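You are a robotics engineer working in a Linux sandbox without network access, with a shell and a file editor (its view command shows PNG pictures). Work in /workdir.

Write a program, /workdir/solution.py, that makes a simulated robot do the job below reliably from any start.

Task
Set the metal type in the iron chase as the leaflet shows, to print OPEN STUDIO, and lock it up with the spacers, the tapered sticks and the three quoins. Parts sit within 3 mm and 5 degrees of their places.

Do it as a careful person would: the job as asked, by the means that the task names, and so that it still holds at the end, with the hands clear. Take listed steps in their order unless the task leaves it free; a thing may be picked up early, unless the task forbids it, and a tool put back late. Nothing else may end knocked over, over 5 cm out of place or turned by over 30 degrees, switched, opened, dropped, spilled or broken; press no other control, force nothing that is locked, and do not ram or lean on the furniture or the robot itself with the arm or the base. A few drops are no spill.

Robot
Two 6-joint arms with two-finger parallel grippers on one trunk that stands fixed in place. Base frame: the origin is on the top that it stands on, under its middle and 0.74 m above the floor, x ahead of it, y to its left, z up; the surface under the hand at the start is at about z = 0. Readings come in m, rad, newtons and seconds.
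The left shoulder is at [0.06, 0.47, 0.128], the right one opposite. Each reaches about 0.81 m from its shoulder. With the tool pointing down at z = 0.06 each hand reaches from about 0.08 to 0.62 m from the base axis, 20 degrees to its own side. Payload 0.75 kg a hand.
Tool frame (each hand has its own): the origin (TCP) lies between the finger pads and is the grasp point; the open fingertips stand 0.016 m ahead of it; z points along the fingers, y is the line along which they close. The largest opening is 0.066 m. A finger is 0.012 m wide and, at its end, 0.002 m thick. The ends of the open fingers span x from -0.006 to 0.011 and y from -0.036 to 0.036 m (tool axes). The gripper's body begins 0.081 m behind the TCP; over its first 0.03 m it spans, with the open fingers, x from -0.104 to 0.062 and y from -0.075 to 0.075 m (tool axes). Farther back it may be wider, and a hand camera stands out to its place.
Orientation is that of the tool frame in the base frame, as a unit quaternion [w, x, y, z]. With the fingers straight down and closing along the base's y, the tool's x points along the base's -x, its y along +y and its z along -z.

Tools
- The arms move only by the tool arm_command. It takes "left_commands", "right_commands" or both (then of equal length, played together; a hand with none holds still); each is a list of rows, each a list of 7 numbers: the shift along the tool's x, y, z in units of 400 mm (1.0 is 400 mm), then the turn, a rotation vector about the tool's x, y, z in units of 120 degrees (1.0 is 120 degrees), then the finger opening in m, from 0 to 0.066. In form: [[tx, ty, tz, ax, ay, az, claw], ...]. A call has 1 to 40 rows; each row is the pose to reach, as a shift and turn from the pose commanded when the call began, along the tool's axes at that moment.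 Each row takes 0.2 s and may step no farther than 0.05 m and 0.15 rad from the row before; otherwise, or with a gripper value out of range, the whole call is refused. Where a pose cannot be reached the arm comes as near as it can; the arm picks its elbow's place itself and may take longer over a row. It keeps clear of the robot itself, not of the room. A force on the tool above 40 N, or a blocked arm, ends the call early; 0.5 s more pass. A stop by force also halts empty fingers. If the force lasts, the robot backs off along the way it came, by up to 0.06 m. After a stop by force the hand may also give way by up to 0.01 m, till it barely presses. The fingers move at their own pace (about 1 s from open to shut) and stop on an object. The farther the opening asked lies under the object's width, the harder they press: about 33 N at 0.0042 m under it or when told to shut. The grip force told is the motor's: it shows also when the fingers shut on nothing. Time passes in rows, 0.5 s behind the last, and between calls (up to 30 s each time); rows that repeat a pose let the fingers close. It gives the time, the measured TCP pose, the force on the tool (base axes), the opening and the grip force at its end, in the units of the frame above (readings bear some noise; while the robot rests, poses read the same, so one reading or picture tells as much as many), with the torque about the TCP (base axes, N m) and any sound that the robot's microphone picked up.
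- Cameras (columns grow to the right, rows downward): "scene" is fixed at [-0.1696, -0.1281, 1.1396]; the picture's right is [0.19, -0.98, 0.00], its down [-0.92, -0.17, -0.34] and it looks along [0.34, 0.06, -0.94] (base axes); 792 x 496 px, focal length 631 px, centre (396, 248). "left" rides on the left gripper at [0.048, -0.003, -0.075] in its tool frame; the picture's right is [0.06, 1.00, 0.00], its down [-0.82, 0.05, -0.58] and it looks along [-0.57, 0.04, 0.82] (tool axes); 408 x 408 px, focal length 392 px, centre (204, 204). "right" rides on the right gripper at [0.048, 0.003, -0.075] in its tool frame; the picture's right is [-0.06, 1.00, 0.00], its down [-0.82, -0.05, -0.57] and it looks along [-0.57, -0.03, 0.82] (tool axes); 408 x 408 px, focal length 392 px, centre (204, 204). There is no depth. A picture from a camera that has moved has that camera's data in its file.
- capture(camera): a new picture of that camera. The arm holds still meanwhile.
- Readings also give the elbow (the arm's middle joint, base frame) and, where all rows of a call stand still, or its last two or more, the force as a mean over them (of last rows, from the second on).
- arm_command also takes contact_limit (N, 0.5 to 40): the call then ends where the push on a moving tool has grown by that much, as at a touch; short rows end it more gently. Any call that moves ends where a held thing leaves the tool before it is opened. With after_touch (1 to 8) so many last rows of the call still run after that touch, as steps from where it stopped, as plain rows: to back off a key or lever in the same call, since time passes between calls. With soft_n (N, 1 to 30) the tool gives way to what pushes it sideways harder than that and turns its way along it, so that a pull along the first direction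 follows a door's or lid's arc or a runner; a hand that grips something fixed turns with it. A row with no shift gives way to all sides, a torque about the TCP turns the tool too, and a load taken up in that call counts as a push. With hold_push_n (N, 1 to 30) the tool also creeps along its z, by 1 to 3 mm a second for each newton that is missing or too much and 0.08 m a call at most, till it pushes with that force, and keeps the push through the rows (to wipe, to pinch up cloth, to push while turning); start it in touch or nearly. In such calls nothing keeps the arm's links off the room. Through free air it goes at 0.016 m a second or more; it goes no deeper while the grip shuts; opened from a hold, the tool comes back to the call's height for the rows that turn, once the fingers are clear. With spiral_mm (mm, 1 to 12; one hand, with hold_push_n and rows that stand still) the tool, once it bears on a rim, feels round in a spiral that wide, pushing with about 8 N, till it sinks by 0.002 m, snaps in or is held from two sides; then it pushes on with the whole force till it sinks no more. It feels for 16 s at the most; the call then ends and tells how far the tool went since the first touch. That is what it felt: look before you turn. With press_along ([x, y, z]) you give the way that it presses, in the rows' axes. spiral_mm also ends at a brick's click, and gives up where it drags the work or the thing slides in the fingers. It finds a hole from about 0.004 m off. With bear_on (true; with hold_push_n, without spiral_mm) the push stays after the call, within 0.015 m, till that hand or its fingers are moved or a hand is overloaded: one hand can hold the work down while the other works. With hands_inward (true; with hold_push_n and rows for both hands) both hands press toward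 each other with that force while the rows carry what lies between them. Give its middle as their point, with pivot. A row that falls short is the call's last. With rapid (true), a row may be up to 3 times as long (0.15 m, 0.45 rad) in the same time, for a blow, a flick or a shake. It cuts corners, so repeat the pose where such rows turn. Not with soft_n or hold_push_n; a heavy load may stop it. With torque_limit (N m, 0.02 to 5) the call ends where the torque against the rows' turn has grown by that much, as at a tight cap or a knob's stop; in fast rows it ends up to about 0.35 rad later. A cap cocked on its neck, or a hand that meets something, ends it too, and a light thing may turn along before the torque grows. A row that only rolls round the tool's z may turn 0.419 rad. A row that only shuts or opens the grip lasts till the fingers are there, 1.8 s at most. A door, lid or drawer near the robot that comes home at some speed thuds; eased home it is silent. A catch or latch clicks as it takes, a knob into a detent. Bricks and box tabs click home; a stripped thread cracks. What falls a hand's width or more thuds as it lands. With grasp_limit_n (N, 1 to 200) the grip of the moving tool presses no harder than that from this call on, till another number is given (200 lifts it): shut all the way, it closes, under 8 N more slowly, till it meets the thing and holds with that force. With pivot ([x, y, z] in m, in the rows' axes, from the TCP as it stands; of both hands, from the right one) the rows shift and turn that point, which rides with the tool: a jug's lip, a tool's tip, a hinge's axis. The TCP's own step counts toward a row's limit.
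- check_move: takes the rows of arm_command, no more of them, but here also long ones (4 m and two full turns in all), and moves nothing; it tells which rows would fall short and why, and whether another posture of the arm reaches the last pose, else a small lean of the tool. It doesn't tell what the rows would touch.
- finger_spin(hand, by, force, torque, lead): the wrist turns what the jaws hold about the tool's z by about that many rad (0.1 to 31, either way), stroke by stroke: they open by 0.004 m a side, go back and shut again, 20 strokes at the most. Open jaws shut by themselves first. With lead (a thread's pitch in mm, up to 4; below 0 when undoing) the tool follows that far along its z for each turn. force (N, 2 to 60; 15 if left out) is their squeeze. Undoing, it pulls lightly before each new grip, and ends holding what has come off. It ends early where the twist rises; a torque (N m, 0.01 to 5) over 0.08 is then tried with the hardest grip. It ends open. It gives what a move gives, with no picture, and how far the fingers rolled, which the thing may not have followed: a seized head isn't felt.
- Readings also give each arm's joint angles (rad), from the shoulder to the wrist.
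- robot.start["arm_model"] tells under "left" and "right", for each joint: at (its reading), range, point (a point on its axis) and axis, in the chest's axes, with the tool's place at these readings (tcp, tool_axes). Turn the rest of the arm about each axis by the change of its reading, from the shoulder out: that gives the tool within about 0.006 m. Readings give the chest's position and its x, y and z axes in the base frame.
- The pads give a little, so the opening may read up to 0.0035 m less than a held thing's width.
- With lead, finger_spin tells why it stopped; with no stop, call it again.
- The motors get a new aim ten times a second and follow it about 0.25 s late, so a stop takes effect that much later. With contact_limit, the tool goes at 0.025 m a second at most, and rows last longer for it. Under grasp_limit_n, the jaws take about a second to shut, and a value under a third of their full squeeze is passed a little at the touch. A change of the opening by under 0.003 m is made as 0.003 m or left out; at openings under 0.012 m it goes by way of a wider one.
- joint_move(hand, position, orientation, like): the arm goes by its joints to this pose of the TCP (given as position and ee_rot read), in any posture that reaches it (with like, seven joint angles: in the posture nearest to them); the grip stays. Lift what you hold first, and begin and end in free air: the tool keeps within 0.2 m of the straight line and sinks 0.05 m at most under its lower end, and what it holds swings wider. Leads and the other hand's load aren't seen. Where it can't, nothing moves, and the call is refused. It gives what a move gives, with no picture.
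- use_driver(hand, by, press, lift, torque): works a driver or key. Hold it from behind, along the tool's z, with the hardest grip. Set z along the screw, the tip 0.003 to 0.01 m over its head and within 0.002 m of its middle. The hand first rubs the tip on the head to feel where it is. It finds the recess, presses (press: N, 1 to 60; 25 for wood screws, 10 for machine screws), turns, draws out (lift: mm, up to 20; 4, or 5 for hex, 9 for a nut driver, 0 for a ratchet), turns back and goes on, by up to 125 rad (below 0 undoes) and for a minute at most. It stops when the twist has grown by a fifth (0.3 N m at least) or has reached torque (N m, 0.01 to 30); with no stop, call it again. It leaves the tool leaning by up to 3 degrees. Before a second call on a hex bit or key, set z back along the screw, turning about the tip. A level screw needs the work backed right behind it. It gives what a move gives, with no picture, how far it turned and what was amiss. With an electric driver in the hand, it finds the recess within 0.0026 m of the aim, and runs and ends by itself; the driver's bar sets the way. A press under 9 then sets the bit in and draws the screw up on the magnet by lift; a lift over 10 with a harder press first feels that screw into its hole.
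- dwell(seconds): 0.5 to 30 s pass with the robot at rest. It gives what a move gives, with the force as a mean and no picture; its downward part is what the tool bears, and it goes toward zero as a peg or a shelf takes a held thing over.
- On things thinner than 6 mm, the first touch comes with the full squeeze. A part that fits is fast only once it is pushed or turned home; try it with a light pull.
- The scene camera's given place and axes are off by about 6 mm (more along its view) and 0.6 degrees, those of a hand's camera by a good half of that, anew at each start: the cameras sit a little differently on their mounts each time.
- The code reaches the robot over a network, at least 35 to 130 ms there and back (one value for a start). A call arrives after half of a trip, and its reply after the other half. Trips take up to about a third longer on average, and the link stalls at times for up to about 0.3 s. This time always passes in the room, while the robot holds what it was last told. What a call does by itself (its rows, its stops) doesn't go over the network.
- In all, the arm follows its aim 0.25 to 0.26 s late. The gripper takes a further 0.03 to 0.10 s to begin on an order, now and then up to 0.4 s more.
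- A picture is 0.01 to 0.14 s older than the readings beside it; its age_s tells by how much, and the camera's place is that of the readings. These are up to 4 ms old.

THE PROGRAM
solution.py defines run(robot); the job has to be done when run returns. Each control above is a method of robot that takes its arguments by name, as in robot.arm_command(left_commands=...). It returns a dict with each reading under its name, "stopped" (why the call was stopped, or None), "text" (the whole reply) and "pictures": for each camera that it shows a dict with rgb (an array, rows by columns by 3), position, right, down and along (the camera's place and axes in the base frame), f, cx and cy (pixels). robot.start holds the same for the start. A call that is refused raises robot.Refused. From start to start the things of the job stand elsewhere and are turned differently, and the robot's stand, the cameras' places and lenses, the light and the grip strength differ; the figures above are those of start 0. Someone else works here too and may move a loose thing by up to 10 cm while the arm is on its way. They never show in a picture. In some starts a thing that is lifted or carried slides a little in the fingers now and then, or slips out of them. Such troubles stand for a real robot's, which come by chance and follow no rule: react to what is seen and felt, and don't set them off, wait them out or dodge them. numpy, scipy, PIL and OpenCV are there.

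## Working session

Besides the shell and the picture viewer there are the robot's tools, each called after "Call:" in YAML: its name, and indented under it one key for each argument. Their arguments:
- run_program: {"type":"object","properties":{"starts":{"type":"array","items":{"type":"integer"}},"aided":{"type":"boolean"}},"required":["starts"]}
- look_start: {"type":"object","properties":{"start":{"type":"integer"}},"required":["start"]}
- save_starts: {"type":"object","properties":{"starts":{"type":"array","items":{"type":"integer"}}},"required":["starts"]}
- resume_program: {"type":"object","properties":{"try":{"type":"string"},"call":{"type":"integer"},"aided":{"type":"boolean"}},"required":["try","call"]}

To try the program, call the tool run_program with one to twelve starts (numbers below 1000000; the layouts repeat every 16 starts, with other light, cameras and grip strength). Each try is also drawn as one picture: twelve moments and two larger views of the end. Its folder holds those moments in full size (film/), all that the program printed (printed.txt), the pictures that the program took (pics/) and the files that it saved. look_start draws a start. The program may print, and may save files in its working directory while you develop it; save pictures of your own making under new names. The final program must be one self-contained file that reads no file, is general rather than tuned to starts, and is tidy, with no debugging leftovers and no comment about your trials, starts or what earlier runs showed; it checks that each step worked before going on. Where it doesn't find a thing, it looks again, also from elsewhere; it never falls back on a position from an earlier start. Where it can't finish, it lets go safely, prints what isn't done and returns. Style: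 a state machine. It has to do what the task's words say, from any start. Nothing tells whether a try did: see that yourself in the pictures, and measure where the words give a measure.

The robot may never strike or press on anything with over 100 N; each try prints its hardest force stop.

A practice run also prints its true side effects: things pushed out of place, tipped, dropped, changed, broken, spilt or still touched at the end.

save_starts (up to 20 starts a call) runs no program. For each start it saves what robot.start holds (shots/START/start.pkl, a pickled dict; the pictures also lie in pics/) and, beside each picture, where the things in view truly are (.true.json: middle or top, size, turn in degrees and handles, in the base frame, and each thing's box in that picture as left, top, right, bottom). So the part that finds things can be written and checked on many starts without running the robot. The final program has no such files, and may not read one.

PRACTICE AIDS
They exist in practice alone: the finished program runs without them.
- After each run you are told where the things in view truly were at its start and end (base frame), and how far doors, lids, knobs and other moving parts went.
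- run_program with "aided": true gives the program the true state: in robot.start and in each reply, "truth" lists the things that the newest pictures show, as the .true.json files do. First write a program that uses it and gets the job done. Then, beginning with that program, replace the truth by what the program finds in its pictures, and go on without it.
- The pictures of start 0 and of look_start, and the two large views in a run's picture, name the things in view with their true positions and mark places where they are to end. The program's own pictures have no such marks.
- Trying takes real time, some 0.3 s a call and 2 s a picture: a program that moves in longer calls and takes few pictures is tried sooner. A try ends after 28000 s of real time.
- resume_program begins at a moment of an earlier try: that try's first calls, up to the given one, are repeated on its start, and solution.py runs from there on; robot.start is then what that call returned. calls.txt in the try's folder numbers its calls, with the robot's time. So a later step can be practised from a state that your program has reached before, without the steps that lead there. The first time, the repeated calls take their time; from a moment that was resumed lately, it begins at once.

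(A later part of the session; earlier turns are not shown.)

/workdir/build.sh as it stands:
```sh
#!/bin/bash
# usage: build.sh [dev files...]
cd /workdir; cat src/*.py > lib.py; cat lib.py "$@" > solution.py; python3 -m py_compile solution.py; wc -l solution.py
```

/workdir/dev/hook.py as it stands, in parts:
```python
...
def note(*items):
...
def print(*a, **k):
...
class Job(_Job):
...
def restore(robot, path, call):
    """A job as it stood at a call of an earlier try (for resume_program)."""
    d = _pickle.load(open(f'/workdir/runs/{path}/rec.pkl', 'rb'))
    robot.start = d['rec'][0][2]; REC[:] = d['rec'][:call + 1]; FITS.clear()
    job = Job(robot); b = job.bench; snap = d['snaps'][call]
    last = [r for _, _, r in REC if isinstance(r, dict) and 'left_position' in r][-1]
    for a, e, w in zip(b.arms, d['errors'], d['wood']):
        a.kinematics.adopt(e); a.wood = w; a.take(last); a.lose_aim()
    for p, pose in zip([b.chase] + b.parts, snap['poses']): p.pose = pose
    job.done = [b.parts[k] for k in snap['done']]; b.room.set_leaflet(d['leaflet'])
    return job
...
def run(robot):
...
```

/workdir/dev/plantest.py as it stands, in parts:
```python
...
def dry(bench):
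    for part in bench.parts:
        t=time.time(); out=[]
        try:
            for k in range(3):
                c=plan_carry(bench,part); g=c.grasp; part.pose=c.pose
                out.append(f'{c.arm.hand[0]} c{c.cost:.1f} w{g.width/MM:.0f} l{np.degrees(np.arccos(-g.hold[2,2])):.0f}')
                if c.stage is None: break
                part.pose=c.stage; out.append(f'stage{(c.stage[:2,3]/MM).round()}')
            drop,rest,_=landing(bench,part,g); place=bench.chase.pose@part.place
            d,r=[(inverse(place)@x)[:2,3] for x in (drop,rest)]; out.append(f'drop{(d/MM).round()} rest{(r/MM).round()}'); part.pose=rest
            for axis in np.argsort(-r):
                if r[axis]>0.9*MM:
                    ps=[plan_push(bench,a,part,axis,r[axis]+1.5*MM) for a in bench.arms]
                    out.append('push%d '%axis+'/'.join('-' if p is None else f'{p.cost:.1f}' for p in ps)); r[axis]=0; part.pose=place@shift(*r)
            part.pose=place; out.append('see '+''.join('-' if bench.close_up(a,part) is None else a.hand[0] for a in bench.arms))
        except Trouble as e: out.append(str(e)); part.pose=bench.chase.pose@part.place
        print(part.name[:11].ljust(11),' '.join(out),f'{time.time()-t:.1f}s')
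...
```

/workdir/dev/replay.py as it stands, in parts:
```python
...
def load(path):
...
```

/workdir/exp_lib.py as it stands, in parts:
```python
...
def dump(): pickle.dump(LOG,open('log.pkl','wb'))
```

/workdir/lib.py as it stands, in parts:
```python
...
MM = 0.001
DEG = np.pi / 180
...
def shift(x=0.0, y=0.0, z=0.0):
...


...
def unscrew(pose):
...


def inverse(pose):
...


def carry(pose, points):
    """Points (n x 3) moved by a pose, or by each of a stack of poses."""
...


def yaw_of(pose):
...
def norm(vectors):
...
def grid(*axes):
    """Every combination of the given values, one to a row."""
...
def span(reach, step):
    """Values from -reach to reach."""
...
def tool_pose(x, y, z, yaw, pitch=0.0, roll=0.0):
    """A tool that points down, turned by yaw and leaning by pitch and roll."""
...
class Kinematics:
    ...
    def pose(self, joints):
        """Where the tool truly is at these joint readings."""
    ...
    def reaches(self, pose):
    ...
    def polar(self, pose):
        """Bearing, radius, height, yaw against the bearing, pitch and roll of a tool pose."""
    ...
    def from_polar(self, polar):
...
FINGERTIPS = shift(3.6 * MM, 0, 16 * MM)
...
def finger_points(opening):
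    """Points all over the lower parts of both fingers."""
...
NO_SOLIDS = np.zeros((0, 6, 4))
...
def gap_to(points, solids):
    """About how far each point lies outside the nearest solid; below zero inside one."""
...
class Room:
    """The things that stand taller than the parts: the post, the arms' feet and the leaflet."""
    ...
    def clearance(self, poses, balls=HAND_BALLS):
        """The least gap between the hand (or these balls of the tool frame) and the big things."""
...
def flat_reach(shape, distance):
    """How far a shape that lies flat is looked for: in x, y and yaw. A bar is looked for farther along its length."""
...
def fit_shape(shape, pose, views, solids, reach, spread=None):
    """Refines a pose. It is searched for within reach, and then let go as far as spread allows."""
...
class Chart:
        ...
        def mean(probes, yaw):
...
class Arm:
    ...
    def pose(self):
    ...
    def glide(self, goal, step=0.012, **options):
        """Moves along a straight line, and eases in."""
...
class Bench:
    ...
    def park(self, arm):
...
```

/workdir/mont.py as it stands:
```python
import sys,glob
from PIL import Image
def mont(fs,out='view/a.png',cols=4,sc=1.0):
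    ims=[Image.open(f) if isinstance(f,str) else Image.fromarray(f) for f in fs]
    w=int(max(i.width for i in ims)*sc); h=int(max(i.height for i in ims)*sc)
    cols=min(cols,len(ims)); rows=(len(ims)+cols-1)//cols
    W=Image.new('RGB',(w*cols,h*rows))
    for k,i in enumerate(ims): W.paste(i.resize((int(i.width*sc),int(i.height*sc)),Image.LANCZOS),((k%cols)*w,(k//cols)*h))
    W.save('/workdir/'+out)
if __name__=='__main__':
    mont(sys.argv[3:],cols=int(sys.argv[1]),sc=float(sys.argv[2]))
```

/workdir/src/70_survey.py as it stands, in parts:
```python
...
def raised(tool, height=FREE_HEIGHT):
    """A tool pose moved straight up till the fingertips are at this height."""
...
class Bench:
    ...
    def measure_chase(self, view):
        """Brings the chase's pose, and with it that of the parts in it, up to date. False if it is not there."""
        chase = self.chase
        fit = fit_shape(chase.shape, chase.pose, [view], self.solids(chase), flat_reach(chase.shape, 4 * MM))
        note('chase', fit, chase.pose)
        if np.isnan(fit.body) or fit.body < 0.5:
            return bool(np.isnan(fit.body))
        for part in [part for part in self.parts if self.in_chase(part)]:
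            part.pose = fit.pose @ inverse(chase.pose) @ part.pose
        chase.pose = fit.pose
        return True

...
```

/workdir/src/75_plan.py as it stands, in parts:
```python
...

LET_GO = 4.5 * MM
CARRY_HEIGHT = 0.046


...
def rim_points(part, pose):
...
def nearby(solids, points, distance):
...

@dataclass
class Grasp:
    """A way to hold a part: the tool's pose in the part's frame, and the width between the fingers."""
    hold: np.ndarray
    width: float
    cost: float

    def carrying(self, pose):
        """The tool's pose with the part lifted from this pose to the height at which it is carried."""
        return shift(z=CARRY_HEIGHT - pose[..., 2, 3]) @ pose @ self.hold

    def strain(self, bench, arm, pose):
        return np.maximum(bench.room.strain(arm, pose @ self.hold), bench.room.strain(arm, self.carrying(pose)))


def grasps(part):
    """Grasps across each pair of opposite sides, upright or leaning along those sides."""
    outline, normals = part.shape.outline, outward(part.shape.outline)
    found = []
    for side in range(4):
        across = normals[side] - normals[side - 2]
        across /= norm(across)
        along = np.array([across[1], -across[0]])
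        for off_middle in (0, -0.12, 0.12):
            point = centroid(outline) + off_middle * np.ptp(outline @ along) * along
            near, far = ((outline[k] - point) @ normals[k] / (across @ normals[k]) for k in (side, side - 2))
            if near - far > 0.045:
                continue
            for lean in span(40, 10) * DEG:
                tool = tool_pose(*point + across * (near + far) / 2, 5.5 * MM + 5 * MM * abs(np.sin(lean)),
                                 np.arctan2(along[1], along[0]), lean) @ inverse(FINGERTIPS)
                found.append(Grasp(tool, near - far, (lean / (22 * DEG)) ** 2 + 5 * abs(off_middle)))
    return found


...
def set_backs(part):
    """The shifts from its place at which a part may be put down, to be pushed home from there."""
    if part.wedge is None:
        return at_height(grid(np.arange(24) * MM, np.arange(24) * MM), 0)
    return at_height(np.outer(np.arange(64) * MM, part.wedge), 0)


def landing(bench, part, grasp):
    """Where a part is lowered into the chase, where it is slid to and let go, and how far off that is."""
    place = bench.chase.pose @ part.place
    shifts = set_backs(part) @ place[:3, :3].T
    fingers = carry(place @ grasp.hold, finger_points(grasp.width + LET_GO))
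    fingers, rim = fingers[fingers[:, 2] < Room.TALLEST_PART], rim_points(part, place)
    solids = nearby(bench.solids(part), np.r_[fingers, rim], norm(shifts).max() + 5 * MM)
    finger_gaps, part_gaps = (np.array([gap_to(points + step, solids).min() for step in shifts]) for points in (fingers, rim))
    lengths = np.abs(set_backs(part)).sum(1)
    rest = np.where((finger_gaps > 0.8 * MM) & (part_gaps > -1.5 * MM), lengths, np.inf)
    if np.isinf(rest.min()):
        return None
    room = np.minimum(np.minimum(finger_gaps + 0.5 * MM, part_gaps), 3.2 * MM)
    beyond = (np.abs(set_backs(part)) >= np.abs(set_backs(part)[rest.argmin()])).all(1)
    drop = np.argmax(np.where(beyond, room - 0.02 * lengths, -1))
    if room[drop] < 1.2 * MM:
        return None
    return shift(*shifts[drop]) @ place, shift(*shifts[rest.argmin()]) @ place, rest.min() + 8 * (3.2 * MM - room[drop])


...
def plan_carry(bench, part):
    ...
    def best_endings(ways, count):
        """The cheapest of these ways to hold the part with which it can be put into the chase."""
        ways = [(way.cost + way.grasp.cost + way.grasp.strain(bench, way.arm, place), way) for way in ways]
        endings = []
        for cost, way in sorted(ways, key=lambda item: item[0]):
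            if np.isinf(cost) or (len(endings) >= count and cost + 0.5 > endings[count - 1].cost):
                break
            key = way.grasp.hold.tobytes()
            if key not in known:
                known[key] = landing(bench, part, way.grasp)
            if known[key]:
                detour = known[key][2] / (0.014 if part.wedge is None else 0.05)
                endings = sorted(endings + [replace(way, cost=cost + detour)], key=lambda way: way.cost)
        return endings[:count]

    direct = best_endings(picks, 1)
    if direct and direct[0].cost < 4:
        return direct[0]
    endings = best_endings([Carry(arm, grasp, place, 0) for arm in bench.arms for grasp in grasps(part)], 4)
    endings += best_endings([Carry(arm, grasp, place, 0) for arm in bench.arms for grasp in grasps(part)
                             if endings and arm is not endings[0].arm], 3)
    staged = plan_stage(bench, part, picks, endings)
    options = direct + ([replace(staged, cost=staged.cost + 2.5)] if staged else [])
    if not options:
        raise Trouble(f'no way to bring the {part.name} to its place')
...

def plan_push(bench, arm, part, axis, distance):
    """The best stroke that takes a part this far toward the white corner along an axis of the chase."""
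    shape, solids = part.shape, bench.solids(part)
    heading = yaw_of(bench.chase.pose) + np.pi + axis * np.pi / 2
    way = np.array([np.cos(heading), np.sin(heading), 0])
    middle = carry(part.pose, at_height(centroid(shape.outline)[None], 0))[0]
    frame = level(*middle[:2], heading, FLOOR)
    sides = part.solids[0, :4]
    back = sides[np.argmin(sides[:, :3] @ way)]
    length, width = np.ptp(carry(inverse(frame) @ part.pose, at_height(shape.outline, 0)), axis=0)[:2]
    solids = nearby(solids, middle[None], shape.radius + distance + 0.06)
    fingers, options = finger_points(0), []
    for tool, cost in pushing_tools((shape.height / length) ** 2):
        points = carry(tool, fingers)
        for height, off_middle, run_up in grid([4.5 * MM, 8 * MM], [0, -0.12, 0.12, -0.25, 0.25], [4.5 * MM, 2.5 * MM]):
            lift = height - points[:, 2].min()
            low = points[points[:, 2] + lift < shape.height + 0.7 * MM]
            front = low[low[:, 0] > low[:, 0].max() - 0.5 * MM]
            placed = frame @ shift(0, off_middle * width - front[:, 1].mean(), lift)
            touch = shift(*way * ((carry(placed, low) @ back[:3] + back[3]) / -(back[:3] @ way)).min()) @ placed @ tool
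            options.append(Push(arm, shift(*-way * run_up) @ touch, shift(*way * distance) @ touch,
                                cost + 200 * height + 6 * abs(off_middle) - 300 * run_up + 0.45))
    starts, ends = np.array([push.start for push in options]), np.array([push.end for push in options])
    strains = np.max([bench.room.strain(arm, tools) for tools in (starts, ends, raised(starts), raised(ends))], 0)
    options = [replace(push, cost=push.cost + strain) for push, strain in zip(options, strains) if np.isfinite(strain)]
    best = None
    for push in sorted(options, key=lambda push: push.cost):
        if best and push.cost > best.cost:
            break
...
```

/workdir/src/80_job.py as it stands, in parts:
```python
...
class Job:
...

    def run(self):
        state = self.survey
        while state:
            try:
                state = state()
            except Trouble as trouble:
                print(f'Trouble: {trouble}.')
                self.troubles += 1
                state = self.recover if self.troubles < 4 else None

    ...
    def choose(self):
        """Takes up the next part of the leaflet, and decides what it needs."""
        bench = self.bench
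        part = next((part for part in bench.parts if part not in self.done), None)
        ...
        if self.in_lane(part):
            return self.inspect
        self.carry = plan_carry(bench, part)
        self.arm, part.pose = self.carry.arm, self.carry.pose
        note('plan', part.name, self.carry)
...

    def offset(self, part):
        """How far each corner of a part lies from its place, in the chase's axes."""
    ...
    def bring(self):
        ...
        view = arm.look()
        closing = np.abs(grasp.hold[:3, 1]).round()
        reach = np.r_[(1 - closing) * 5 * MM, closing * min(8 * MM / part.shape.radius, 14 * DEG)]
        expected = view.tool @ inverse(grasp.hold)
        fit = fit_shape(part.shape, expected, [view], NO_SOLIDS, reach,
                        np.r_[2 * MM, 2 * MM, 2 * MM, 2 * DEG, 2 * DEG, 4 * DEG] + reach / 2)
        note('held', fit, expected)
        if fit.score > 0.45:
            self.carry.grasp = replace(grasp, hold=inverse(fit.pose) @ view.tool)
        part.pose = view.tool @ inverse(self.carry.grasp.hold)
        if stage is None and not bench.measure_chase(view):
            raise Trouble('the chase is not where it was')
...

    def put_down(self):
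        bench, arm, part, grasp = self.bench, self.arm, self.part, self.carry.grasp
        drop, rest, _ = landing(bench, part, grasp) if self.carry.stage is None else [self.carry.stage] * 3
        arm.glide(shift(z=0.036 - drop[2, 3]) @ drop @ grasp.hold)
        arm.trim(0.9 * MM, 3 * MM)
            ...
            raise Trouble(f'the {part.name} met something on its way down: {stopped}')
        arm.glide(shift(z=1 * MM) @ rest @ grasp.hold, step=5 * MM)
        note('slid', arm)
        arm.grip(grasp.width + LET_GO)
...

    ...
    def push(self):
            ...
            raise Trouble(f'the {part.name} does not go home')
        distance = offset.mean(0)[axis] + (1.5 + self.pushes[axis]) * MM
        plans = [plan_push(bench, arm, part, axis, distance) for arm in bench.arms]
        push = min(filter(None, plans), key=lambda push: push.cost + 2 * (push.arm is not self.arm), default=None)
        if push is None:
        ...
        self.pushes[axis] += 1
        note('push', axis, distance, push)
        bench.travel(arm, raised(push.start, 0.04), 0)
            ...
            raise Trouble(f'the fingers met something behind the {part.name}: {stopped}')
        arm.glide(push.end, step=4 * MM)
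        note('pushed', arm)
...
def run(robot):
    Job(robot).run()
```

Call:
resume_program:
  try: "009_start0"
  call: 744

```text
start 0: the program ran to its end; ended at 1324 s after 81 calls; force stops 3, the hardest at 55 N; side effects: none; picture: runs/010_start0/film.png
truly, at the start (base frame, m): iron chase middle [0.266, -0.03, 0.012], turned -96.0 degrees; short spacer bar middle [0.331, -0.285, 0.008], turned -46.0 degrees; long spacer bar middle [0.112, 0.076, 0.008], turned 69.0 degrees; star block middle [0.383, 0.244, 0.012], turned -139.0 degrees; letter n block middle [0.3, 0.299, 0.012], turned -86.0 degrees; letter e block middle [0.277, 0.377, 0.012], turned -88.0 degrees; letter p block middle [0.278, 0.139, 0.012], turned 16.0 degrees; letter o block middle [0.451, 0.355, 0.012], turned 67.0 degrees; star block middle [0.18, 0.356, 0.012], turned -48.0 degrees; letter o block middle [0.037, 0.273, 0.012], turned -76.0 degrees; letter i block middle [0.103, -0.114, 0.012], turned -99.0 degrees; letter d block middle [0.419, 0.457, 0.012], turned 18.0 degrees; letter u block middle [0.374, 0.183, 0.012], turned 60.0 degrees; letter t block middle [0.182, 0.279, 0.012], turned 81.0 degrees; letter s block middle [0.094, 0.292, 0.012], turned -171.0 degrees; thin spacer strip middle [0.471, -0.43, 0.008], turned 81.0 degrees
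truly, at the end (base frame, m): iron chase middle [0.266, -0.03, 0.012], turned -96.0 degrees; short spacer bar middle [0.299, 0.063, 0.016], turned 84.0 degrees; long spacer bar middle [0.335, -0.026, 0.016], turned 84.0 degrees; star block middle [0.299, -0.086, 0.02], turned -96.0 degrees; letter n block middle [0.31, 0.016, 0.02], turned 84.0 degrees; letter e block middle [0.307, -0.01, 0.02], turned -96.0 degrees; letter p block middle [0.305, -0.034, 0.02], turned -96.0 degrees; letter o block middle [0.262, 0.044, 0.02], turned 84.0 degrees; star block middle [0.313, 0.042, 0.02], turned 84.0 degrees; letter o block middle [0.302, -0.06, 0.02], turned 84.0 degrees; letter i block middle [0.26, 0.022, 0.02], turned -96.0 degrees; letter d block middle [0.257, 0.001, 0.02], turned -96.0 degrees; letter u block middle [0.254, -0.026, 0.02], turned -96.0 degrees; letter t block middle [0.252, -0.053, 0.02], turned -96.0 degrees; letter s block middle [0.244, -0.091, 0.02], turned -96.0 degrees; thin spacer strip middle [0.281, -0.019, 0.016], turned 84.0 degrees
chase [ 0.2 -8.6] 0.1 0.87
0 5 lag 4.9 [ 4.6 -3.4 -0. ] [-5. -9.  0.] None
chase [  0.2 -14.6] 0.08 0.76
1 5 lag -7.9 [ -6.   -7.4 -20.1] [ -5.  -11.3  18.3] None
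chase [  0.4 -11.9] 0.01 0.57
0 9 lag 8.2 [ 8.  -2.   0.4] [-6.2 -8.4  0.9] None
chase [  0.1 -13.5] 0.11 0.77
1 9 lag -5.7 [ -5.8  -5.1 -20. ] [ -5.3 -14.2  24.3] None
chase [  0.4 -13.7] 0.08 0.48
0 14 lag 13.7 [13.6 -2.4  0.2] [ -9.3 -12.7   4.3] None
chase [  0.4 -21.8] 0.15 0.74
1 14 lag 0.0 [0. 0. 0.] [2.7 3.6 2.6] stopped in row 6 (right hand): the force on the tool passed its limit at 40 N (the readings are from after the stop); the commanded pose is now the measured one
chase [  0.4 -28.1] 0.17 0.47
0 20 lag 20.7 [20.2 -5.9  0. ] [-10.3  -9.8   1.4] None
chase [  0.3 -27.7] 0.1 0.87
1 20 lag 0.0 [0. 0. 0.] [1.9 5.4 3.2] stopped in row 5 (right hand): the force on the tool passed its limit at 41 N (the readings are from after the stop); the commanded pose is now the measured one
chase [  0.1 -27. ] -0.08 0.73
real 57 s, cpu 2 s, done 15
```

```bash
cd /workdir
python3 - <<'EOF'
p='src/70_survey.py'; s=open(p).read()
s=s.replace("flat_reach(chase.shape, 4 * MM))\n        note('chase'","flat_reach(chase.shape, 1.8 * MM))\n        note('chase'")
open(p,'w').write(s)

p='src/75_plan.py'; s=open(p).read()
s=s.replace('''def plan_push(bench, arm, part, axis, distance):
    """The best stroke that takes a part this far toward the white corner along an axis of the chase."""
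    shape, solids = part.shape, bench.solids(part)
    heading = yaw_of(bench.chase.pose) + np.pi + axis * np.pi / 2
    way = np.array([np.cos(heading), np.sin(heading), 0])
''','''def plan_push(bench, arm, part, way, stroke):
    """The best way to shift a part by this stroke, bearing on the side of it that faces away from way."""
    shape, solids = part.shape, bench.solids(part)
    heading = np.arctan2(way[1], way[0])
''').replace("shape.radius + distance + 0.06","shape.radius + norm(stroke) + 0.06").replace("shift(*way * distance) @ touch","shift(*stroke) @ touch")
open(p,'w').write(s)

p='src/80_job.py'; s=open(p).read()
a=s.index("        closing = np.abs(grasp.hold[:3, 1]).round()"); b=s.index("        part.pose = view.tool @ inverse(self.carry.grasp.hold)")
s=s[:a]+'''        closing = np.abs(grasp.hold[:3, 1]).round()
        reach = np.r_[(1 - closing) * 5 * MM, closing * min(8 * MM / part.shape.radius, 14 * DEG)]
        expected = view.tool @ inverse(grasp.hold)
        fit = fit_shape(part.shape, expected, [view], NO_SOLIDS, reach,
                        np.r_[1 * MM, 1 * MM, 1 * MM, 1 * DEG, 1 * DEG, 2 * DEG] + reach / 4)
        note('held', fit, expected, arm)
        slid = unscrew(inverse(expected) @ fit.pose)
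        if fit.score > 0.45 and norm(slid[:3]) > 2.5 * MM:
            self.carry.grasp = replace(grasp, hold=shift(*-slid[:3] * (1 - closing)) @ grasp.hold)
'''+s[b:]
s=s.replace('''        arm.glide(shift(z=1 * MM) @ rest @ grasp.hold, step=5 * MM)
''','''        slide = (rest - drop)[:3, 3]
        beyond = slide / max(norm(slide), MM) * 1.5 * MM * (part.wedge is None)
        arm.glide(shift(*beyond + (0, 0, 1.5 * MM)) @ rest @ grasp.hold, step=5 * MM)
''')
a=s.index("        distance = offset.mean(0)[axis] + (1.5"); b=s.index("        push = min(filter(None, plans)")
s=s[:a]+'''        stroke = -np.r_[np.maximum(offset.mean(0), 0), 0]
        stroke[1 - axis] = max(stroke[1 - axis], -3 * MM) if part.wedge is None else stroke[axis] * part.wedge[1 - axis]
        way, stroke = -bench.chase.pose[:3, axis], bench.chase.pose[:3, :3] @ stroke
        plans = [plan_push(bench, arm, part, way, stroke) for arm in bench.arms]
'''+s[b:]
s=s.replace("note('push', axis, distance, push)","note('push', axis, push)")
a=s.index("        arm.glide(push.end, step=4 * MM)"); b=s.index("        return self.inspect\n\n    def recover")
s=s[:a]+'''        if part.wedge is None:
            beyond = (3.5 + 1.5 * self.pushes[axis]) * MM * way - 2.5 * MM * bench.chase.pose[:3, 1 - axis]
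        else:
            beyond = 0 * way
        arm.glide(shift(*beyond) @ push.end, step=4 * MM)
        note('pushed', arm, float((push.end @ FINGERTIPS - arm.pose @ FINGERTIPS)[:3, 3] @ way / MM))
        reached = (arm.pose @ FINGERTIPS - push.end @ FINGERTIPS)[:3, 3] @ way
        arm.glide(shift(*way * (reached - 3 * MM)) @ push.end)
        arm.glide(raised(arm.goal))
        part.pose = shift(*stroke + way * min(0, reached + MM)) @ part.pose
'''+s[b:]
open(p,'w').write(s)
p='dev/plantest.py'; s=open(p).read()
s=s.replace("plan_push(bench,a,part,axis,r[axis]+1.5*MM)","plan_push(bench,a,part,-place[:3,axis],-place[:3,axis]*r[axis])")
open(p,'w').write(s)
p='src/80_job.py'; s=open(p).read()
s=s.replace('''    def run(self):
        state = self.survey
''','''    def run(self, state):
''').replace("    Job(robot).run()","    job = Job(robot)\n    job.run(job.survey)")
open(p,'w').write(s)
EOF
cat > dev/res.py <<'EOF'

def experiment(robot):
    job = restore(robot, '009_start0', 744); job.run(job.choose)
EOF
./build.sh dev/hook.py dev/res.py
```

```text
1764 solution.py
```

Call:
resume_program:
  try: "009_start0"
  call: 744

```text
start 0: the program crashed; ended at 1292 s after 57 calls; force stops 0; side effects: forme foot is still touched; picture: runs/011_start0/film.png
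truly, at the start (base frame, m): iron chase middle [0.266, -0.03, 0.012], turned -96.0 degrees; short spacer bar middle [0.331, -0.285, 0.008], turned -46.0 degrees; long spacer bar middle [0.112, 0.076, 0.008], turned 69.0 degrees; star block middle [0.383, 0.244, 0.012], turned -139.0 degrees; letter n block middle [0.3, 0.299, 0.012], turned -86.0 degrees; letter e block middle [0.277, 0.377, 0.012], turned -88.0 degrees; letter p block middle [0.278, 0.139, 0.012], turned 16.0 degrees; letter o block middle [0.451, 0.355, 0.012], turned 67.0 degrees; star block middle [0.18, 0.356, 0.012], turned -48.0 degrees; letter o block middle [0.037, 0.273, 0.012], turned -76.0 degrees; letter i block middle [0.103, -0.114, 0.012], turned -99.0 degrees; letter d block middle [0.419, 0.457, 0.012], turned 18.0 degrees; letter u block middle [0.374, 0.183, 0.012], turned 60.0 degrees; letter t block middle [0.182, 0.279, 0.012], turned 81.0 degrees; letter s block middle [0.094, 0.292, 0.012], turned -171.0 degrees; thin spacer strip middle [0.471, -0.43, 0.008], turned 81.0 degrees
truly, at the end (base frame, m): iron chase middle [0.266, -0.03, 0.012], turned -96.0 degrees; short spacer bar middle [0.299, 0.063, 0.016], turned 84.0 degrees; long spacer bar middle [0.335, -0.026, 0.016], turned 84.0 degrees; star block middle [0.299, -0.086, 0.02], turned -96.0 degrees; letter n block middle [0.31, 0.016, 0.02], turned 84.0 degrees; letter e block middle [0.307, -0.01, 0.02], turned -96.0 degrees; letter p block middle [0.305, -0.034, 0.02], turned -96.0 degrees; letter o block middle [0.262, 0.044, 0.02], turned 84.0 degrees; star block middle [0.312, 0.042, 0.02], turned 84.0 degrees; letter o block middle [0.302, -0.06, 0.02], turned 84.0 degrees; letter i block middle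 [0.26, 0.022, 0.02], turned -96.0 degrees; letter d block middle [0.257, 0.001, 0.02], turned -96.0 degrees; letter u block middle [0.253, -0.026, 0.02], turned -96.0 degrees; letter t block middle [0.252, -0.053, 0.02], turned -96.0 degrees; letter s block middle [0.25, -0.079, 0.02], turned -96.0 degrees; thin spacer strip middle [0.281, -0.019, 0.016], turned 84.0 degrees
real 52 s, cpu 21 s, done 16
Traceback (most recent call last):
  File "solution.py", line 1756, in run
    try: (globals().get('experiment') or _run)(_Rec(robot))
         ~~~~~~~~~~~~~~~~~~~~~~~~~~~~~~~~~~~~~^^^^^^^^^^^^^
  File "solution.py", line 1764, in experiment
    job = restore(robot, '009_start0', 744); job.run(job.choose)
                                             ~~~~~~~^^^^^^^^^^^^
  File "solution.py", line 1482, in run
    state = state()
  File "solution.py", line 1579, in bring
    drop = landing(bench, part, grasp)[0] if stage is None else stage
           ~~~~~~~~~~~~~~~~~~~~~~~~~~~^^^
TypeError: 'NoneType' object is not subscriptable
```

```bash
cd /workdir && cut -c1-130 runs/011_start0/log.txt; ls runs/011_start0/pics | grep png | tail -12 | sed 's#^#runs/011_start0/pics/#' | xargs python3 mont.py 4 0.9
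```

```text
744 plan short stick right cost1.6 w19 lean0 
750 short stick b0.87 mnan d[-0.5 -0.2 -0. ][-0.  -0.   0.2] sd0.29 0.9878
753 grip r miss[-0.3  0.5  0.2] F[0.6 2.  6.5] w19.1 0.01876
756 held b0.81 mnan d[ 0.5 -0.   0.7][-0.  -0.2  0.4] sd1.41 r miss[0.7 0.3 2. ] F[-4.1 -6.8 -3.1] w19.1
756 chase bnan mnan d[ 0.   0.3 -0. ][-0. -0. -0.] sd1.80
759 over r miss[0.8 0.3 1.7] F[ 2.6  2.9 -6.2] w19.1
760 down r miss[0.4 0.1 0.1] F[0.  0.6 1.5] w19.1
761 slid r miss[ 1.4 -0.2  0.5] F[-6.  -7.1 -1.4] w19.1
765 chase b0.78 mnan d[ 0.5 -0.1 -0. ][ 0.  0. -0.] sd0.48
765 short stick b0.98 mnan d[-0.1 -0.2 -0. ][-0.   0.  -0.1] sd0.23 0.9948
765 offset mean[-0.1 11.8] max[-0.  11.9]
765 push 1 right cost5.1 lean0 face[ -0.  -14.3  -0. ] way[ 1.4 14.2]
768 behind r miss[-0.2 -0.2 -0.2] F[1.  0.5 2.6] w0.0
769 pushed r miss[ 1.2  4.8 -0.3] F[ -7.3 -15.1   5.6] w0.0 -0.1067
773 chase b0.71 mnan d[-0.5  0.  -0. ][-0.  0. -0.] sd0.38
773 short stick b0.98 mnan d[ 0.4  0.2 -0. ][ 0.   0.  -0.4] sd0.22 0.9855
773 offset mean[0.3 0.2] max[0.5 0.7]
773 plan long stick right cost5.3 w24 lean0 stage[135.  15.]
776 long stick b0.84 mnan d[-0.2 -0.1 -0. ][0.  0.  0.1] sd0.81 0.9902
779 grip r miss[-0.5  0.5 -0.2] F[-1.4  0.4  5.2] w24.1 0.02392
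783 held b0.79 mnan d[ 0.1 -0.3  0.3][ 0.4  0.1 -0.1] sd1.59 r miss[1.5 1.5 3.7] F[ -1.4 -13.   -5.4] w24.1
788 over r miss[ 0.  -1.9 -1.1] F[-0.5  1.2 -8. ] w24.1
789 down r miss[ 1.4  0.1 -1. ] F[ 0.4  0.8 -0.3] w24.1
790 slid r miss[ 1.4  0.2 -1.2] F[0.  0.6 0.3] w24.1
792 plan long stick left cost2.1 w21 lean10 
797 long stick b0.74 mnan d[ 0.6  1.4 -0. ][ 0.   0.  -0.4] sd0.56 0.9734
800 grip l miss[-0.1 -0.4  1.5] F[0.3 2.  5.6] w21.4 0.02141
801 PRINT real 52 s, cpu 21 s, done 16
```

View /workdir/view/a.png

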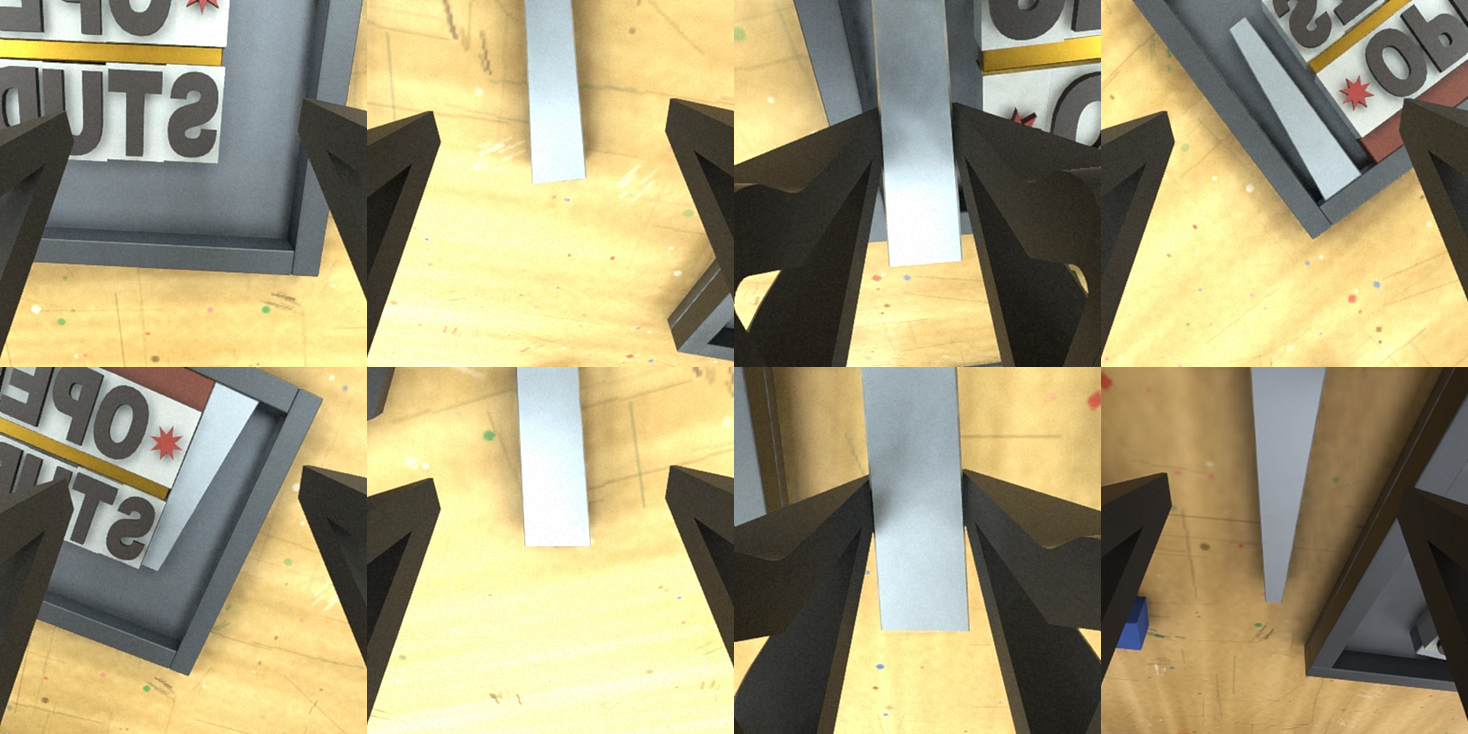

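```bash
cd /workdir && python3 - <<'EOF'
p='src/75_plan.py'; s=open(p).read()
a=s.index("def landing("); b=s.index("@dataclass\nclass Carry")
s=s[:a]+'''@dataclass
class Landing:
    """Where a part is lowered, with how much room round it, and where it is then slid to and let go."""
    drop: np.ndarray
    rest: np.ndarray
    room: float = ROOMY
    cost: float = 0.0


def landing(bench, part, grasp):
    """The best landing in the chase for a part that is held so."""
    place, backs = bench.chase.pose @ part.place, set_backs(part)
    shifts, lengths = backs @ place[:3, :3].T, np.abs(backs).sum(1)
    shut, opened = (carry(place @ grasp.hold, finger_points(grasp.width + extra)) for extra in (0, LET_GO))
    low, rim = shut[:, 2] < Room.TALLEST_PART, rim_points(part, place)
    solids = nearby(bench.solids(part), np.r_[opened[low], rim], norm(shifts).max() + 5 * MM)
    shut_gaps, open_gaps, part_gaps = (np.array([gap_to(points + step, solids).min() for step in shifts])
                                       for points in (shut[low], opened[low], rim))
    room = np.minimum(np.minimum(shut_gaps, part_gaps), ROOMY)
    drop = np.argmax(room - 0.02 * lengths)
    nearer = (np.abs(backs) <= np.abs(backs[drop])).all(1) & (part_gaps > min(-1.5 * MM, part_gaps[drop] - MM))
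    rest = np.argmin(np.where(nearer, lengths + 20 * np.maximum(0, 0.8 * MM - open_gaps), np.inf))
    cost = lengths[rest] / (0.014 if part.wedge is None else 0.05) + (ROOMY - room[drop]) / MM
    return Landing(shift(*shifts[drop]) @ place, shift(*shifts[rest]) @ place, room[drop], cost)


'''+s[b:]
s=s.replace("LET_GO = 4.5 * MM\n","LET_GO = 4.5 * MM\nROOMY = 3.5 * MM\n")
s=s.replace('''            if known[key]:
                detour = known[key][2] / (0.014 if part.wedge is None else 0.05)
                endings = sorted(endings + [replace(way, cost=cost + detour)], key=lambda way: way.cost)''',
'''            if known[key].room > 1.5 * MM:
                endings = sorted(endings + [replace(way, cost=cost + known[key].cost)], key=lambda way: way.cost)''')
s=s.replace('''            for lean in span(40, 10) * DEG:
                tool = tool_pose(*point + across * (near + far) / 2, 5.5 * MM + 5 * MM * abs(np.sin(lean)),
                                 np.arctan2(along[1], along[0]), lean) @ inverse(FINGERTIPS)
                found.append(Grasp(tool, near - far, (lean / (22 * DEG)) ** 2 + 5 * abs(off_middle)))''',
'''            for lean, higher in grid(span(40, 10) * DEG, [0, 2.5 * MM]):
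                tool = tool_pose(*point + across * (near + far) / 2, 5.5 * MM + higher + 5 * MM * abs(np.sin(lean)),
                                 np.arctan2(along[1], along[0]), lean) @ inverse(FINGERTIPS)
                found.append(Grasp(tool, near - far, (lean / (22 * DEG)) ** 2 + 5 * abs(off_middle) + 300 * higher))''')
s=s.replace("if direct and direct[0].cost < 4:","if direct and direct[0].cost < 4.5:")
open(p,'w').write(s)
p='src/80_job.py'; s=open(p).read()
s=s.replace("landing(bench, part, grasp)[0] if stage","landing(bench, part, grasp).drop if stage")
s=s.replace("        drop, rest, _ = landing(bench, part, grasp) if self.carry.stage is None else [self.carry.stage] * 3\n",
"        spot = landing(bench, part, grasp) if self.carry.stage is None else Landing(self.carry.stage, self.carry.stage)\n        drop, rest = spot.drop, spot.rest\n        note('room', spot.room / MM)\n")
open(p,'w').write(s)
p='dev/plantest.py'; s=open(p).read()
s=s.replace("drop,rest,_=landing(bench,part,g);","L=landing(bench,part,g); drop,rest=L.drop,L.rest; out.append(f'room{L.room/MM:.1f}');")
open(p,'w').write(s)
EOF
./build.sh dev/hook.py dev/res.py; python3 dev/plantest.py runs/008_start0 | tail -n +6
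```

```text
1772 solution.py
short space r c1.7 w17 l10 room3.5 drop[ 4. 12.] rest[ 0. 10.] push1 0.2/0.6 see lr 1.0s
long spacer r c0.7 w17 l0 room3.5 drop[12.  4.] rest[10. -0.] push0 0.2/0.2 see lr 1.2s
star block  l c0.7 w22 l0 room3.5 drop[ 4. 12.] rest[ 0. 10.] push1 0.3/0.5 see lr 2.7s
N block     l c0.7 w42 l0 room3.5 drop[12.  4.] rest[10.  0.] push0 0.1/0.1 see lr 2.8s
E block     l c0.7 w42 l0 room3.5 drop[12.  4.] rest[10.  0.] push0 0.1/0.1 see lr 1.9s
P block     l c0.8 w42 l0 room3.5 drop[12.  4.] rest[10.  0.] push0 0.1/0.1 see lr 1.6s
O block     l c0.9 w42 l10 room3.5 drop[12.  5.] rest[10.  0.] push0 0.1/0.1 see lr 1.7s
star block  l c1.6 w42 l10 room3.5 drop[12.  8.] rest[10.  4.] push0 0.6/0.1 push1 -/0.2 see lr 1.8s
thin strip  r c0.9 w8 l0 room3.5 drop[14.  4.] rest[12.  0.] push0 0.2/0.2 see lr 1.5s
O block     l c0.7 w29 l0 room3.5 drop[ 4. 12.] rest[ 0. 10.] push1 0.2/0.4 see lr 3.2s
I block     r c0.9 w15 l0 room3.5 drop[ 4. 14.] rest[ 0. 12.] push1 0.4/0.6 see lr 3.0s
D block     l c0.7 w42 l0 room3.5 drop[12.  4.] rest[10.  0.] push0 0.1/0.1 see lr 2.6s
U block     l c0.7 w42 l0 room3.5 drop[12.  4.] rest[10. -0.] push0 0.1/0.1 see lr 1.9s
T block     l c0.8 w42 l0 room3.5 drop[12.  4.] rest[10.  0.] push0 0.1/0.1 see lr 1.8s
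S block     l c0.9 w42 l10 room3.5 drop[12.  4.] rest[10.  0.] push0 0.1/0.1 see lr 1.1s
short stick r c1.3 w19 l10 room3.3 drop[ 5. 13.] rest[ 0. 12.] push1 -/5.1 see lr 5.6s
long stick  r c2.5 w21 l10 room3.0 drop[11.  3.] rest[10.  0.] push0 3.1/3.1 see lr 4.7s
green quoin r c0.2 w36 l0 room3.5 drop[56. -4.] rest[0. 0.] see lr 0.7s
red quoin   r c1.0 w36 l10 room3.4 drop[-4. 63.] rest[-0.  3.] push1 0.8/0.9 see lr 1.1s
blue quoin  r c1.7 w36 l20 room3.5 drop[-4. 56.] rest[0. 0.] see lr 0.9s
```

Call:
resume_program:
  try: "009_start0"
  call: 744

```text
start 0: the program ran to its end; ended at 1303 s after 87 calls; force stops 0; side effects: none; picture: runs/012_start0/film.png
truly, at the start (base frame, m): iron chase middle [0.266, -0.03, 0.012], turned -96.0 degrees; short spacer bar middle [0.331, -0.285, 0.008], turned -46.0 degrees; long spacer bar middle [0.112, 0.076, 0.008], turned 69.0 degrees; star block middle [0.383, 0.244, 0.012], turned -139.0 degrees; letter n block middle [0.3, 0.299, 0.012], turned -86.0 degrees; letter e block middle [0.277, 0.377, 0.012], turned -88.0 degrees; letter p block middle [0.278, 0.139, 0.012], turned 16.0 degrees; letter o block middle [0.451, 0.355, 0.012], turned 67.0 degrees; star block middle [0.18, 0.356, 0.012], turned -48.0 degrees; letter o block middle [0.037, 0.273, 0.012], turned -76.0 degrees; letter i block middle [0.103, -0.114, 0.012], turned -99.0 degrees; letter d block middle [0.419, 0.457, 0.012], turned 18.0 degrees; letter u block middle [0.374, 0.183, 0.012], turned 60.0 degrees; letter t block middle [0.182, 0.279, 0.012], turned 81.0 degrees; letter s block middle [0.094, 0.292, 0.012], turned -171.0 degrees; thin spacer strip middle [0.471, -0.43, 0.008], turned 81.0 degrees
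truly, at the end (base frame, m): iron chase middle [0.266, -0.03, 0.012], turned -96.0 degrees; short spacer bar middle [0.299, 0.063, 0.016], turned 84.0 degrees; long spacer bar middle [0.335, -0.026, 0.016], turned 84.0 degrees; star block middle [0.299, -0.086, 0.02], turned -96.0 degrees; letter n block middle [0.31, 0.016, 0.02], turned 84.0 degrees; letter e block middle [0.307, -0.01, 0.02], turned -96.0 degrees; letter p block middle [0.305, -0.034, 0.02], turned -96.0 degrees; letter o block middle [0.262, 0.044, 0.02], turned 84.0 degrees; star block middle [0.312, 0.042, 0.02], turned 84.0 degrees; letter o block middle [0.302, -0.06, 0.02], turned 84.0 degrees; letter i block middle [0.26, 0.022, 0.02], turned -96.0 degrees; letter d block middle [0.257, 0.001, 0.02], turned -96.0 degrees; letter u block middle [0.253, -0.026, 0.02], turned -96.0 degrees; letter t block middle [0.252, -0.053, 0.02], turned -96.0 degrees; letter s block middle [0.25, -0.079, 0.02], turned -96.0 degrees; thin spacer strip middle [0.281, -0.019, 0.016], turned 84.0 degrees
Trouble: the long stick was not gripped.
Trouble: the long stick was not gripped.
Trouble: the long stick was not gripped.
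Trouble: the long stick was not gripped.
real 57 s, cpu 24 s, done 16
```

```bash
cd /workdir && cut -c1-130 runs/012_start0/log.txt | tail -n +12; ls runs/012_start0/pics | grep png | tail -8 | sed 's#^#runs/012_start0/pics/#' | xargs python3 mont.py 4 0.8
```

```text
765 offset mean[-0.4 11.7] max[-0.3 12. ]
765 push 1 right cost5.1 lean0 face[-0.  14.2 -0. ] way[ 1.4 14.1]
767 behind r miss[ 0.1  0.1 -0.5] F[0.  0.2 3.8] w0.0
768 pushed r miss[ 0.7  4.7 -0.3] F[ -8.  -15.7   6.4] w0.0 -0.2559
772 chase b0.69 mnan d[-0.   0.1 -0. ][-0.  -0.   0.1] sd0.41
772 short stick b0.97 mnan d[ 0.   0.1 -0. ][-0.  -0.  -0.3] sd0.23 0.9916
772 offset mean[-0.3  0.1] max[-0.2  0.7]
772 plan long stick right cost3.0 w21 lean10 
774 long stick b0.79 mnan d[-0.2  0.3 -0. ][ 0.   0.  -0.4] sd0.39 0.9874
785 grip r miss[  4.9   2.2 -39.6] F[-1.6  0.4  0.2] w0.0 0.02141
786 PRINT Trouble: the long stick was not gripped.
787 plan long stick right cost3.1 w21 lean10 
789 long stick b0.89 mnan d[ 0.2 -0.  -0. ][ 0.  0. -0.] sd0.53 0.9913
800 grip r miss[  6.   -0.  -39.9] F[-0.4 -1.3  2. ] w0.0 0.02141
801 PRINT Trouble: the long stick was not gripped.
802 plan long stick right cost3.0 w21 lean10 
804 long stick b0.85 mnan d[ 0.1  0.3 -0. ][ 0.   0.  -0.1] sd0.60 0.9889
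815 grip r miss[  6.1   0.3 -39.7] F[3.9 2.5 0.2] w0.0 0.02141
816 PRINT Trouble: the long stick was not gripped.
817 plan long stick right cost3.0 w21 lean10 
819 long stick b0.87 mnan d[-0.2 -0.2 -0. ][0.  0.  0.1] sd0.60 0.9997
830 grip r miss[  4.9  -0.  -40. ] F[-0.2  0.   2.4] w0.0 0.02141
831 PRINT Trouble: the long stick was not gripped.
831 PRINT real 57 s, cpu 24 s, done 16
```

View /workdir/view/a.png

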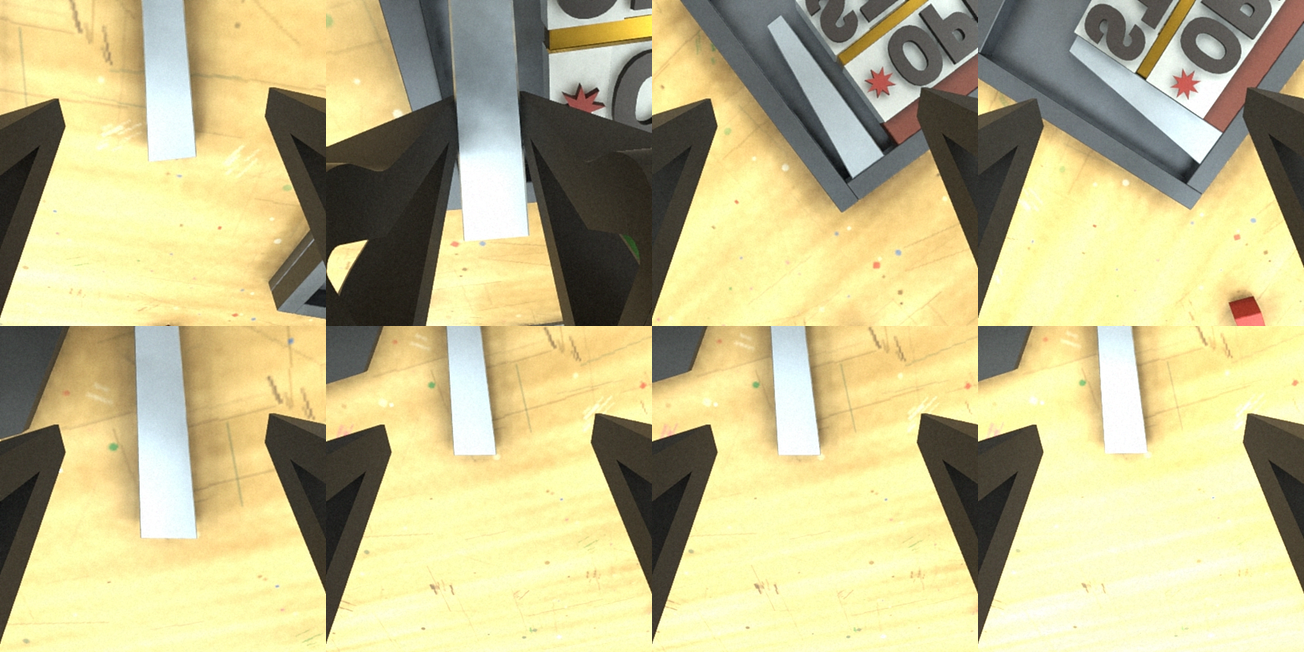

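```bash
cd /workdir && python3 - <<'EOF'
import pickle
d=pickle.load(open('/workdir/runs/012_start0/rec.pkl','rb'))
for n in (773,775,780): 
    t=d['rec'][n][2]['text']; print(n,'\n'.join(l for l in t.split('\n') if not l.startswith(('left','chest'))), d['rec'][n][2].keys() - d['rec'][750][2].keys())
EOF
```

```text
773 clock: 1236.5
right_position: [0.1771, -0.3665, 0.0701]
right_ee_rot: [-0.086, 0.076, 0.993, -0.017]
right_ft_force: [3.3, 3.1, 1.6]
right_wrist_torque: [-0.07, 0.26, -0.03]
right_width: 0.0659
right_gripper_force: 0.1
right_joint angles: [0.616, -0.419, 0.0, 2.55, 0.093, 1.168, 0.726]
right_elbow: [0.0048, -0.509, 0.4259]
right joints allow a turn about the tool's z of: [0.0, -1.745] {'right_width', 'left_position', 'right_wrist_torque', 'right_joint angles', 'left_elbow', 'chest position', "right joints allow a turn about the tool's z of", 'clock', 'chest axes', 'left_width', 'left_gripper_force', 'right_ee_rot', 'right_position', 'left_ee_rot', 'right_ft_force', 'left_wrist_torque', 'right_elbow', 'right_gripper_force', 'left_joint angles', 'left_ft_force'}
775 clock: 1237.8
right_position: [0.1778, -0.3672, 0.0699]
right_ee_rot: [-0.086, 0.075, 0.993, -0.016]
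right_ft_force: [2.3, 1.8, 1.5]
right_wrist_torque: [-0.19, 0.19, 0.06]
right_width: 0.037
right_gripper_force: 0.1
right_joint angles: [0.611, -0.419, 0.0, 2.552, 0.093, 1.166, 0.717]
right_elbow: [0.0041, -0.509, 0.426]
right hand out of reach, approached as far as the arm can: row 1 (row 1: the arm would meet the robot's body; short by 0.011 m and 0.017 rad)
right joints allow a turn about the tool's z of: [2.269, -3.665] {'right_width', 'left_position', 'right_wrist_torque', 'right_joint angles', 'left_elbow', 'chest position', "right joints allow a turn about the tool's z of", 'clock', 'chest axes', 'left_width', 'left_gripper_force', 'right_ee_rot', 'right_position', 'left_ee_rot', 'right_ft_force', 'right hand out of reach, approached as far as the arm can', 'left_wrist_torque', 'right_elbow', 'right_gripper_force', 'left_joint angles', 'left_ft_force'}
780 clock: 1241.6
right_position: [0.1709, -0.3693, 0.0609]
right_ee_rot: [-0.095, 0.079, 0.992, -0.019]
right_ft_force: [-1.5, -0.3, 3.7]
right_wrist_torque: [-0.17, 0.14, 0.05]
right_width: 0.037
right_gripper_force: 0.0
right_joint angles: [0.614, -0.408, 0.0, 2.581, 0.101, 1.141, 0.723]
right_elbow: [0.0069, -0.5072, 0.4269]
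right hand out of reach, approached as far as the arm can: row 1 (row 1: the arm would meet the robot's body; short by 0.01 m and 0.0 rad)
right joints allow a turn about the tool's z of: [0.0, -1.92] {'right_width', 'left_position', 'right_wrist_torque', 'right_joint angles', 'left_elbow', 'chest position', "right joints allow a turn about the tool's z of", 'clock', 'chest axes', 'left_width', 'left_gripper_force', 'right_ee_rot', 'right_position', 'left_ee_rot', 'right_ft_force', 'right hand out of reach, approached as far as the arm can', 'left_wrist_torque', 'right_elbow', 'right_gripper_force', 'left_joint angles', 'left_ft_force'}
```

```bash
cd /workdir && cat > dev/e6.py <<'EOF'

def experiment(robot):
    job = Job(robot); b = job.bench; rng = np.random.default_rng(0); out = []
    for a in b.arms: b.park(a)
    t0 = _time.time()
    for k in range(2400):
        if _time.time() - t0 > 420: break
        arm = b.arms[k % 2]; K = arm.kinematics
        while True:
            kind = rng.integers(3)
            if kind == 0: r, an = rng.uniform(0.11, 0.28), -arm.side * rng.uniform(-20, 115) * DEG; x, y = K.shoulder[:2] + r * np.array([np.cos(an), np.sin(an)])
            elif kind == 1: r, an = rng.uniform(0.06, 0.22), rng.uniform(-110, 110) * DEG; x, y = r * np.array([np.cos(an), np.sin(an)])
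            else: x, y = rng.uniform(-0.02, 0.3), rng.uniform(-0.3, 0.3)
            T = tool_pose(x, y, rng.choice([0.006, 0.006, 0.055, 0.12]), rng.uniform(-np.pi, np.pi), rng.choice([0, rng.uniform(-40, 40)]) * DEG) @ inverse(FINGERTIPS)
            c = b.room.clearance(T)
            if K.reaches(T) and -0.005 < c < (0.05 if kind < 2 else 1): break
        p0, p1 = K.polar(arm.aim), K.polar(T); p2 = p1.copy(); p2[1] = np.clip(p2[1], 0.27, 0.33); p2[2] = max(0.1, p2[2])
        poses = K.from_polar(np.r_[np.linspace(p0, p2, 7)[1:], np.linspace(p2, p1, 3)[1:]])
        st = unscrew(inverse(arm.aim) @ poses)
        try: rep = robot._r.check_move(**{f'{arm.hand}_commands': np.c_[st[:, :3] / 0.4, st[:, 3:] / (120 * DEG), np.full(len(st), 0.04)].round(7).tolist()})
        except robot.Refused as e: rep = {'text': 'REFUSED ' + str(e)}
        out.append((arm.hand, T, rep['text']))
        if k < 4: print(rep)
    _pickle.dump(out, open('guard.pkl', 'wb')); print(len(out))
EOF
./build.sh dev/hook.py dev/e6.py
```

```text
1793 solution.py
```

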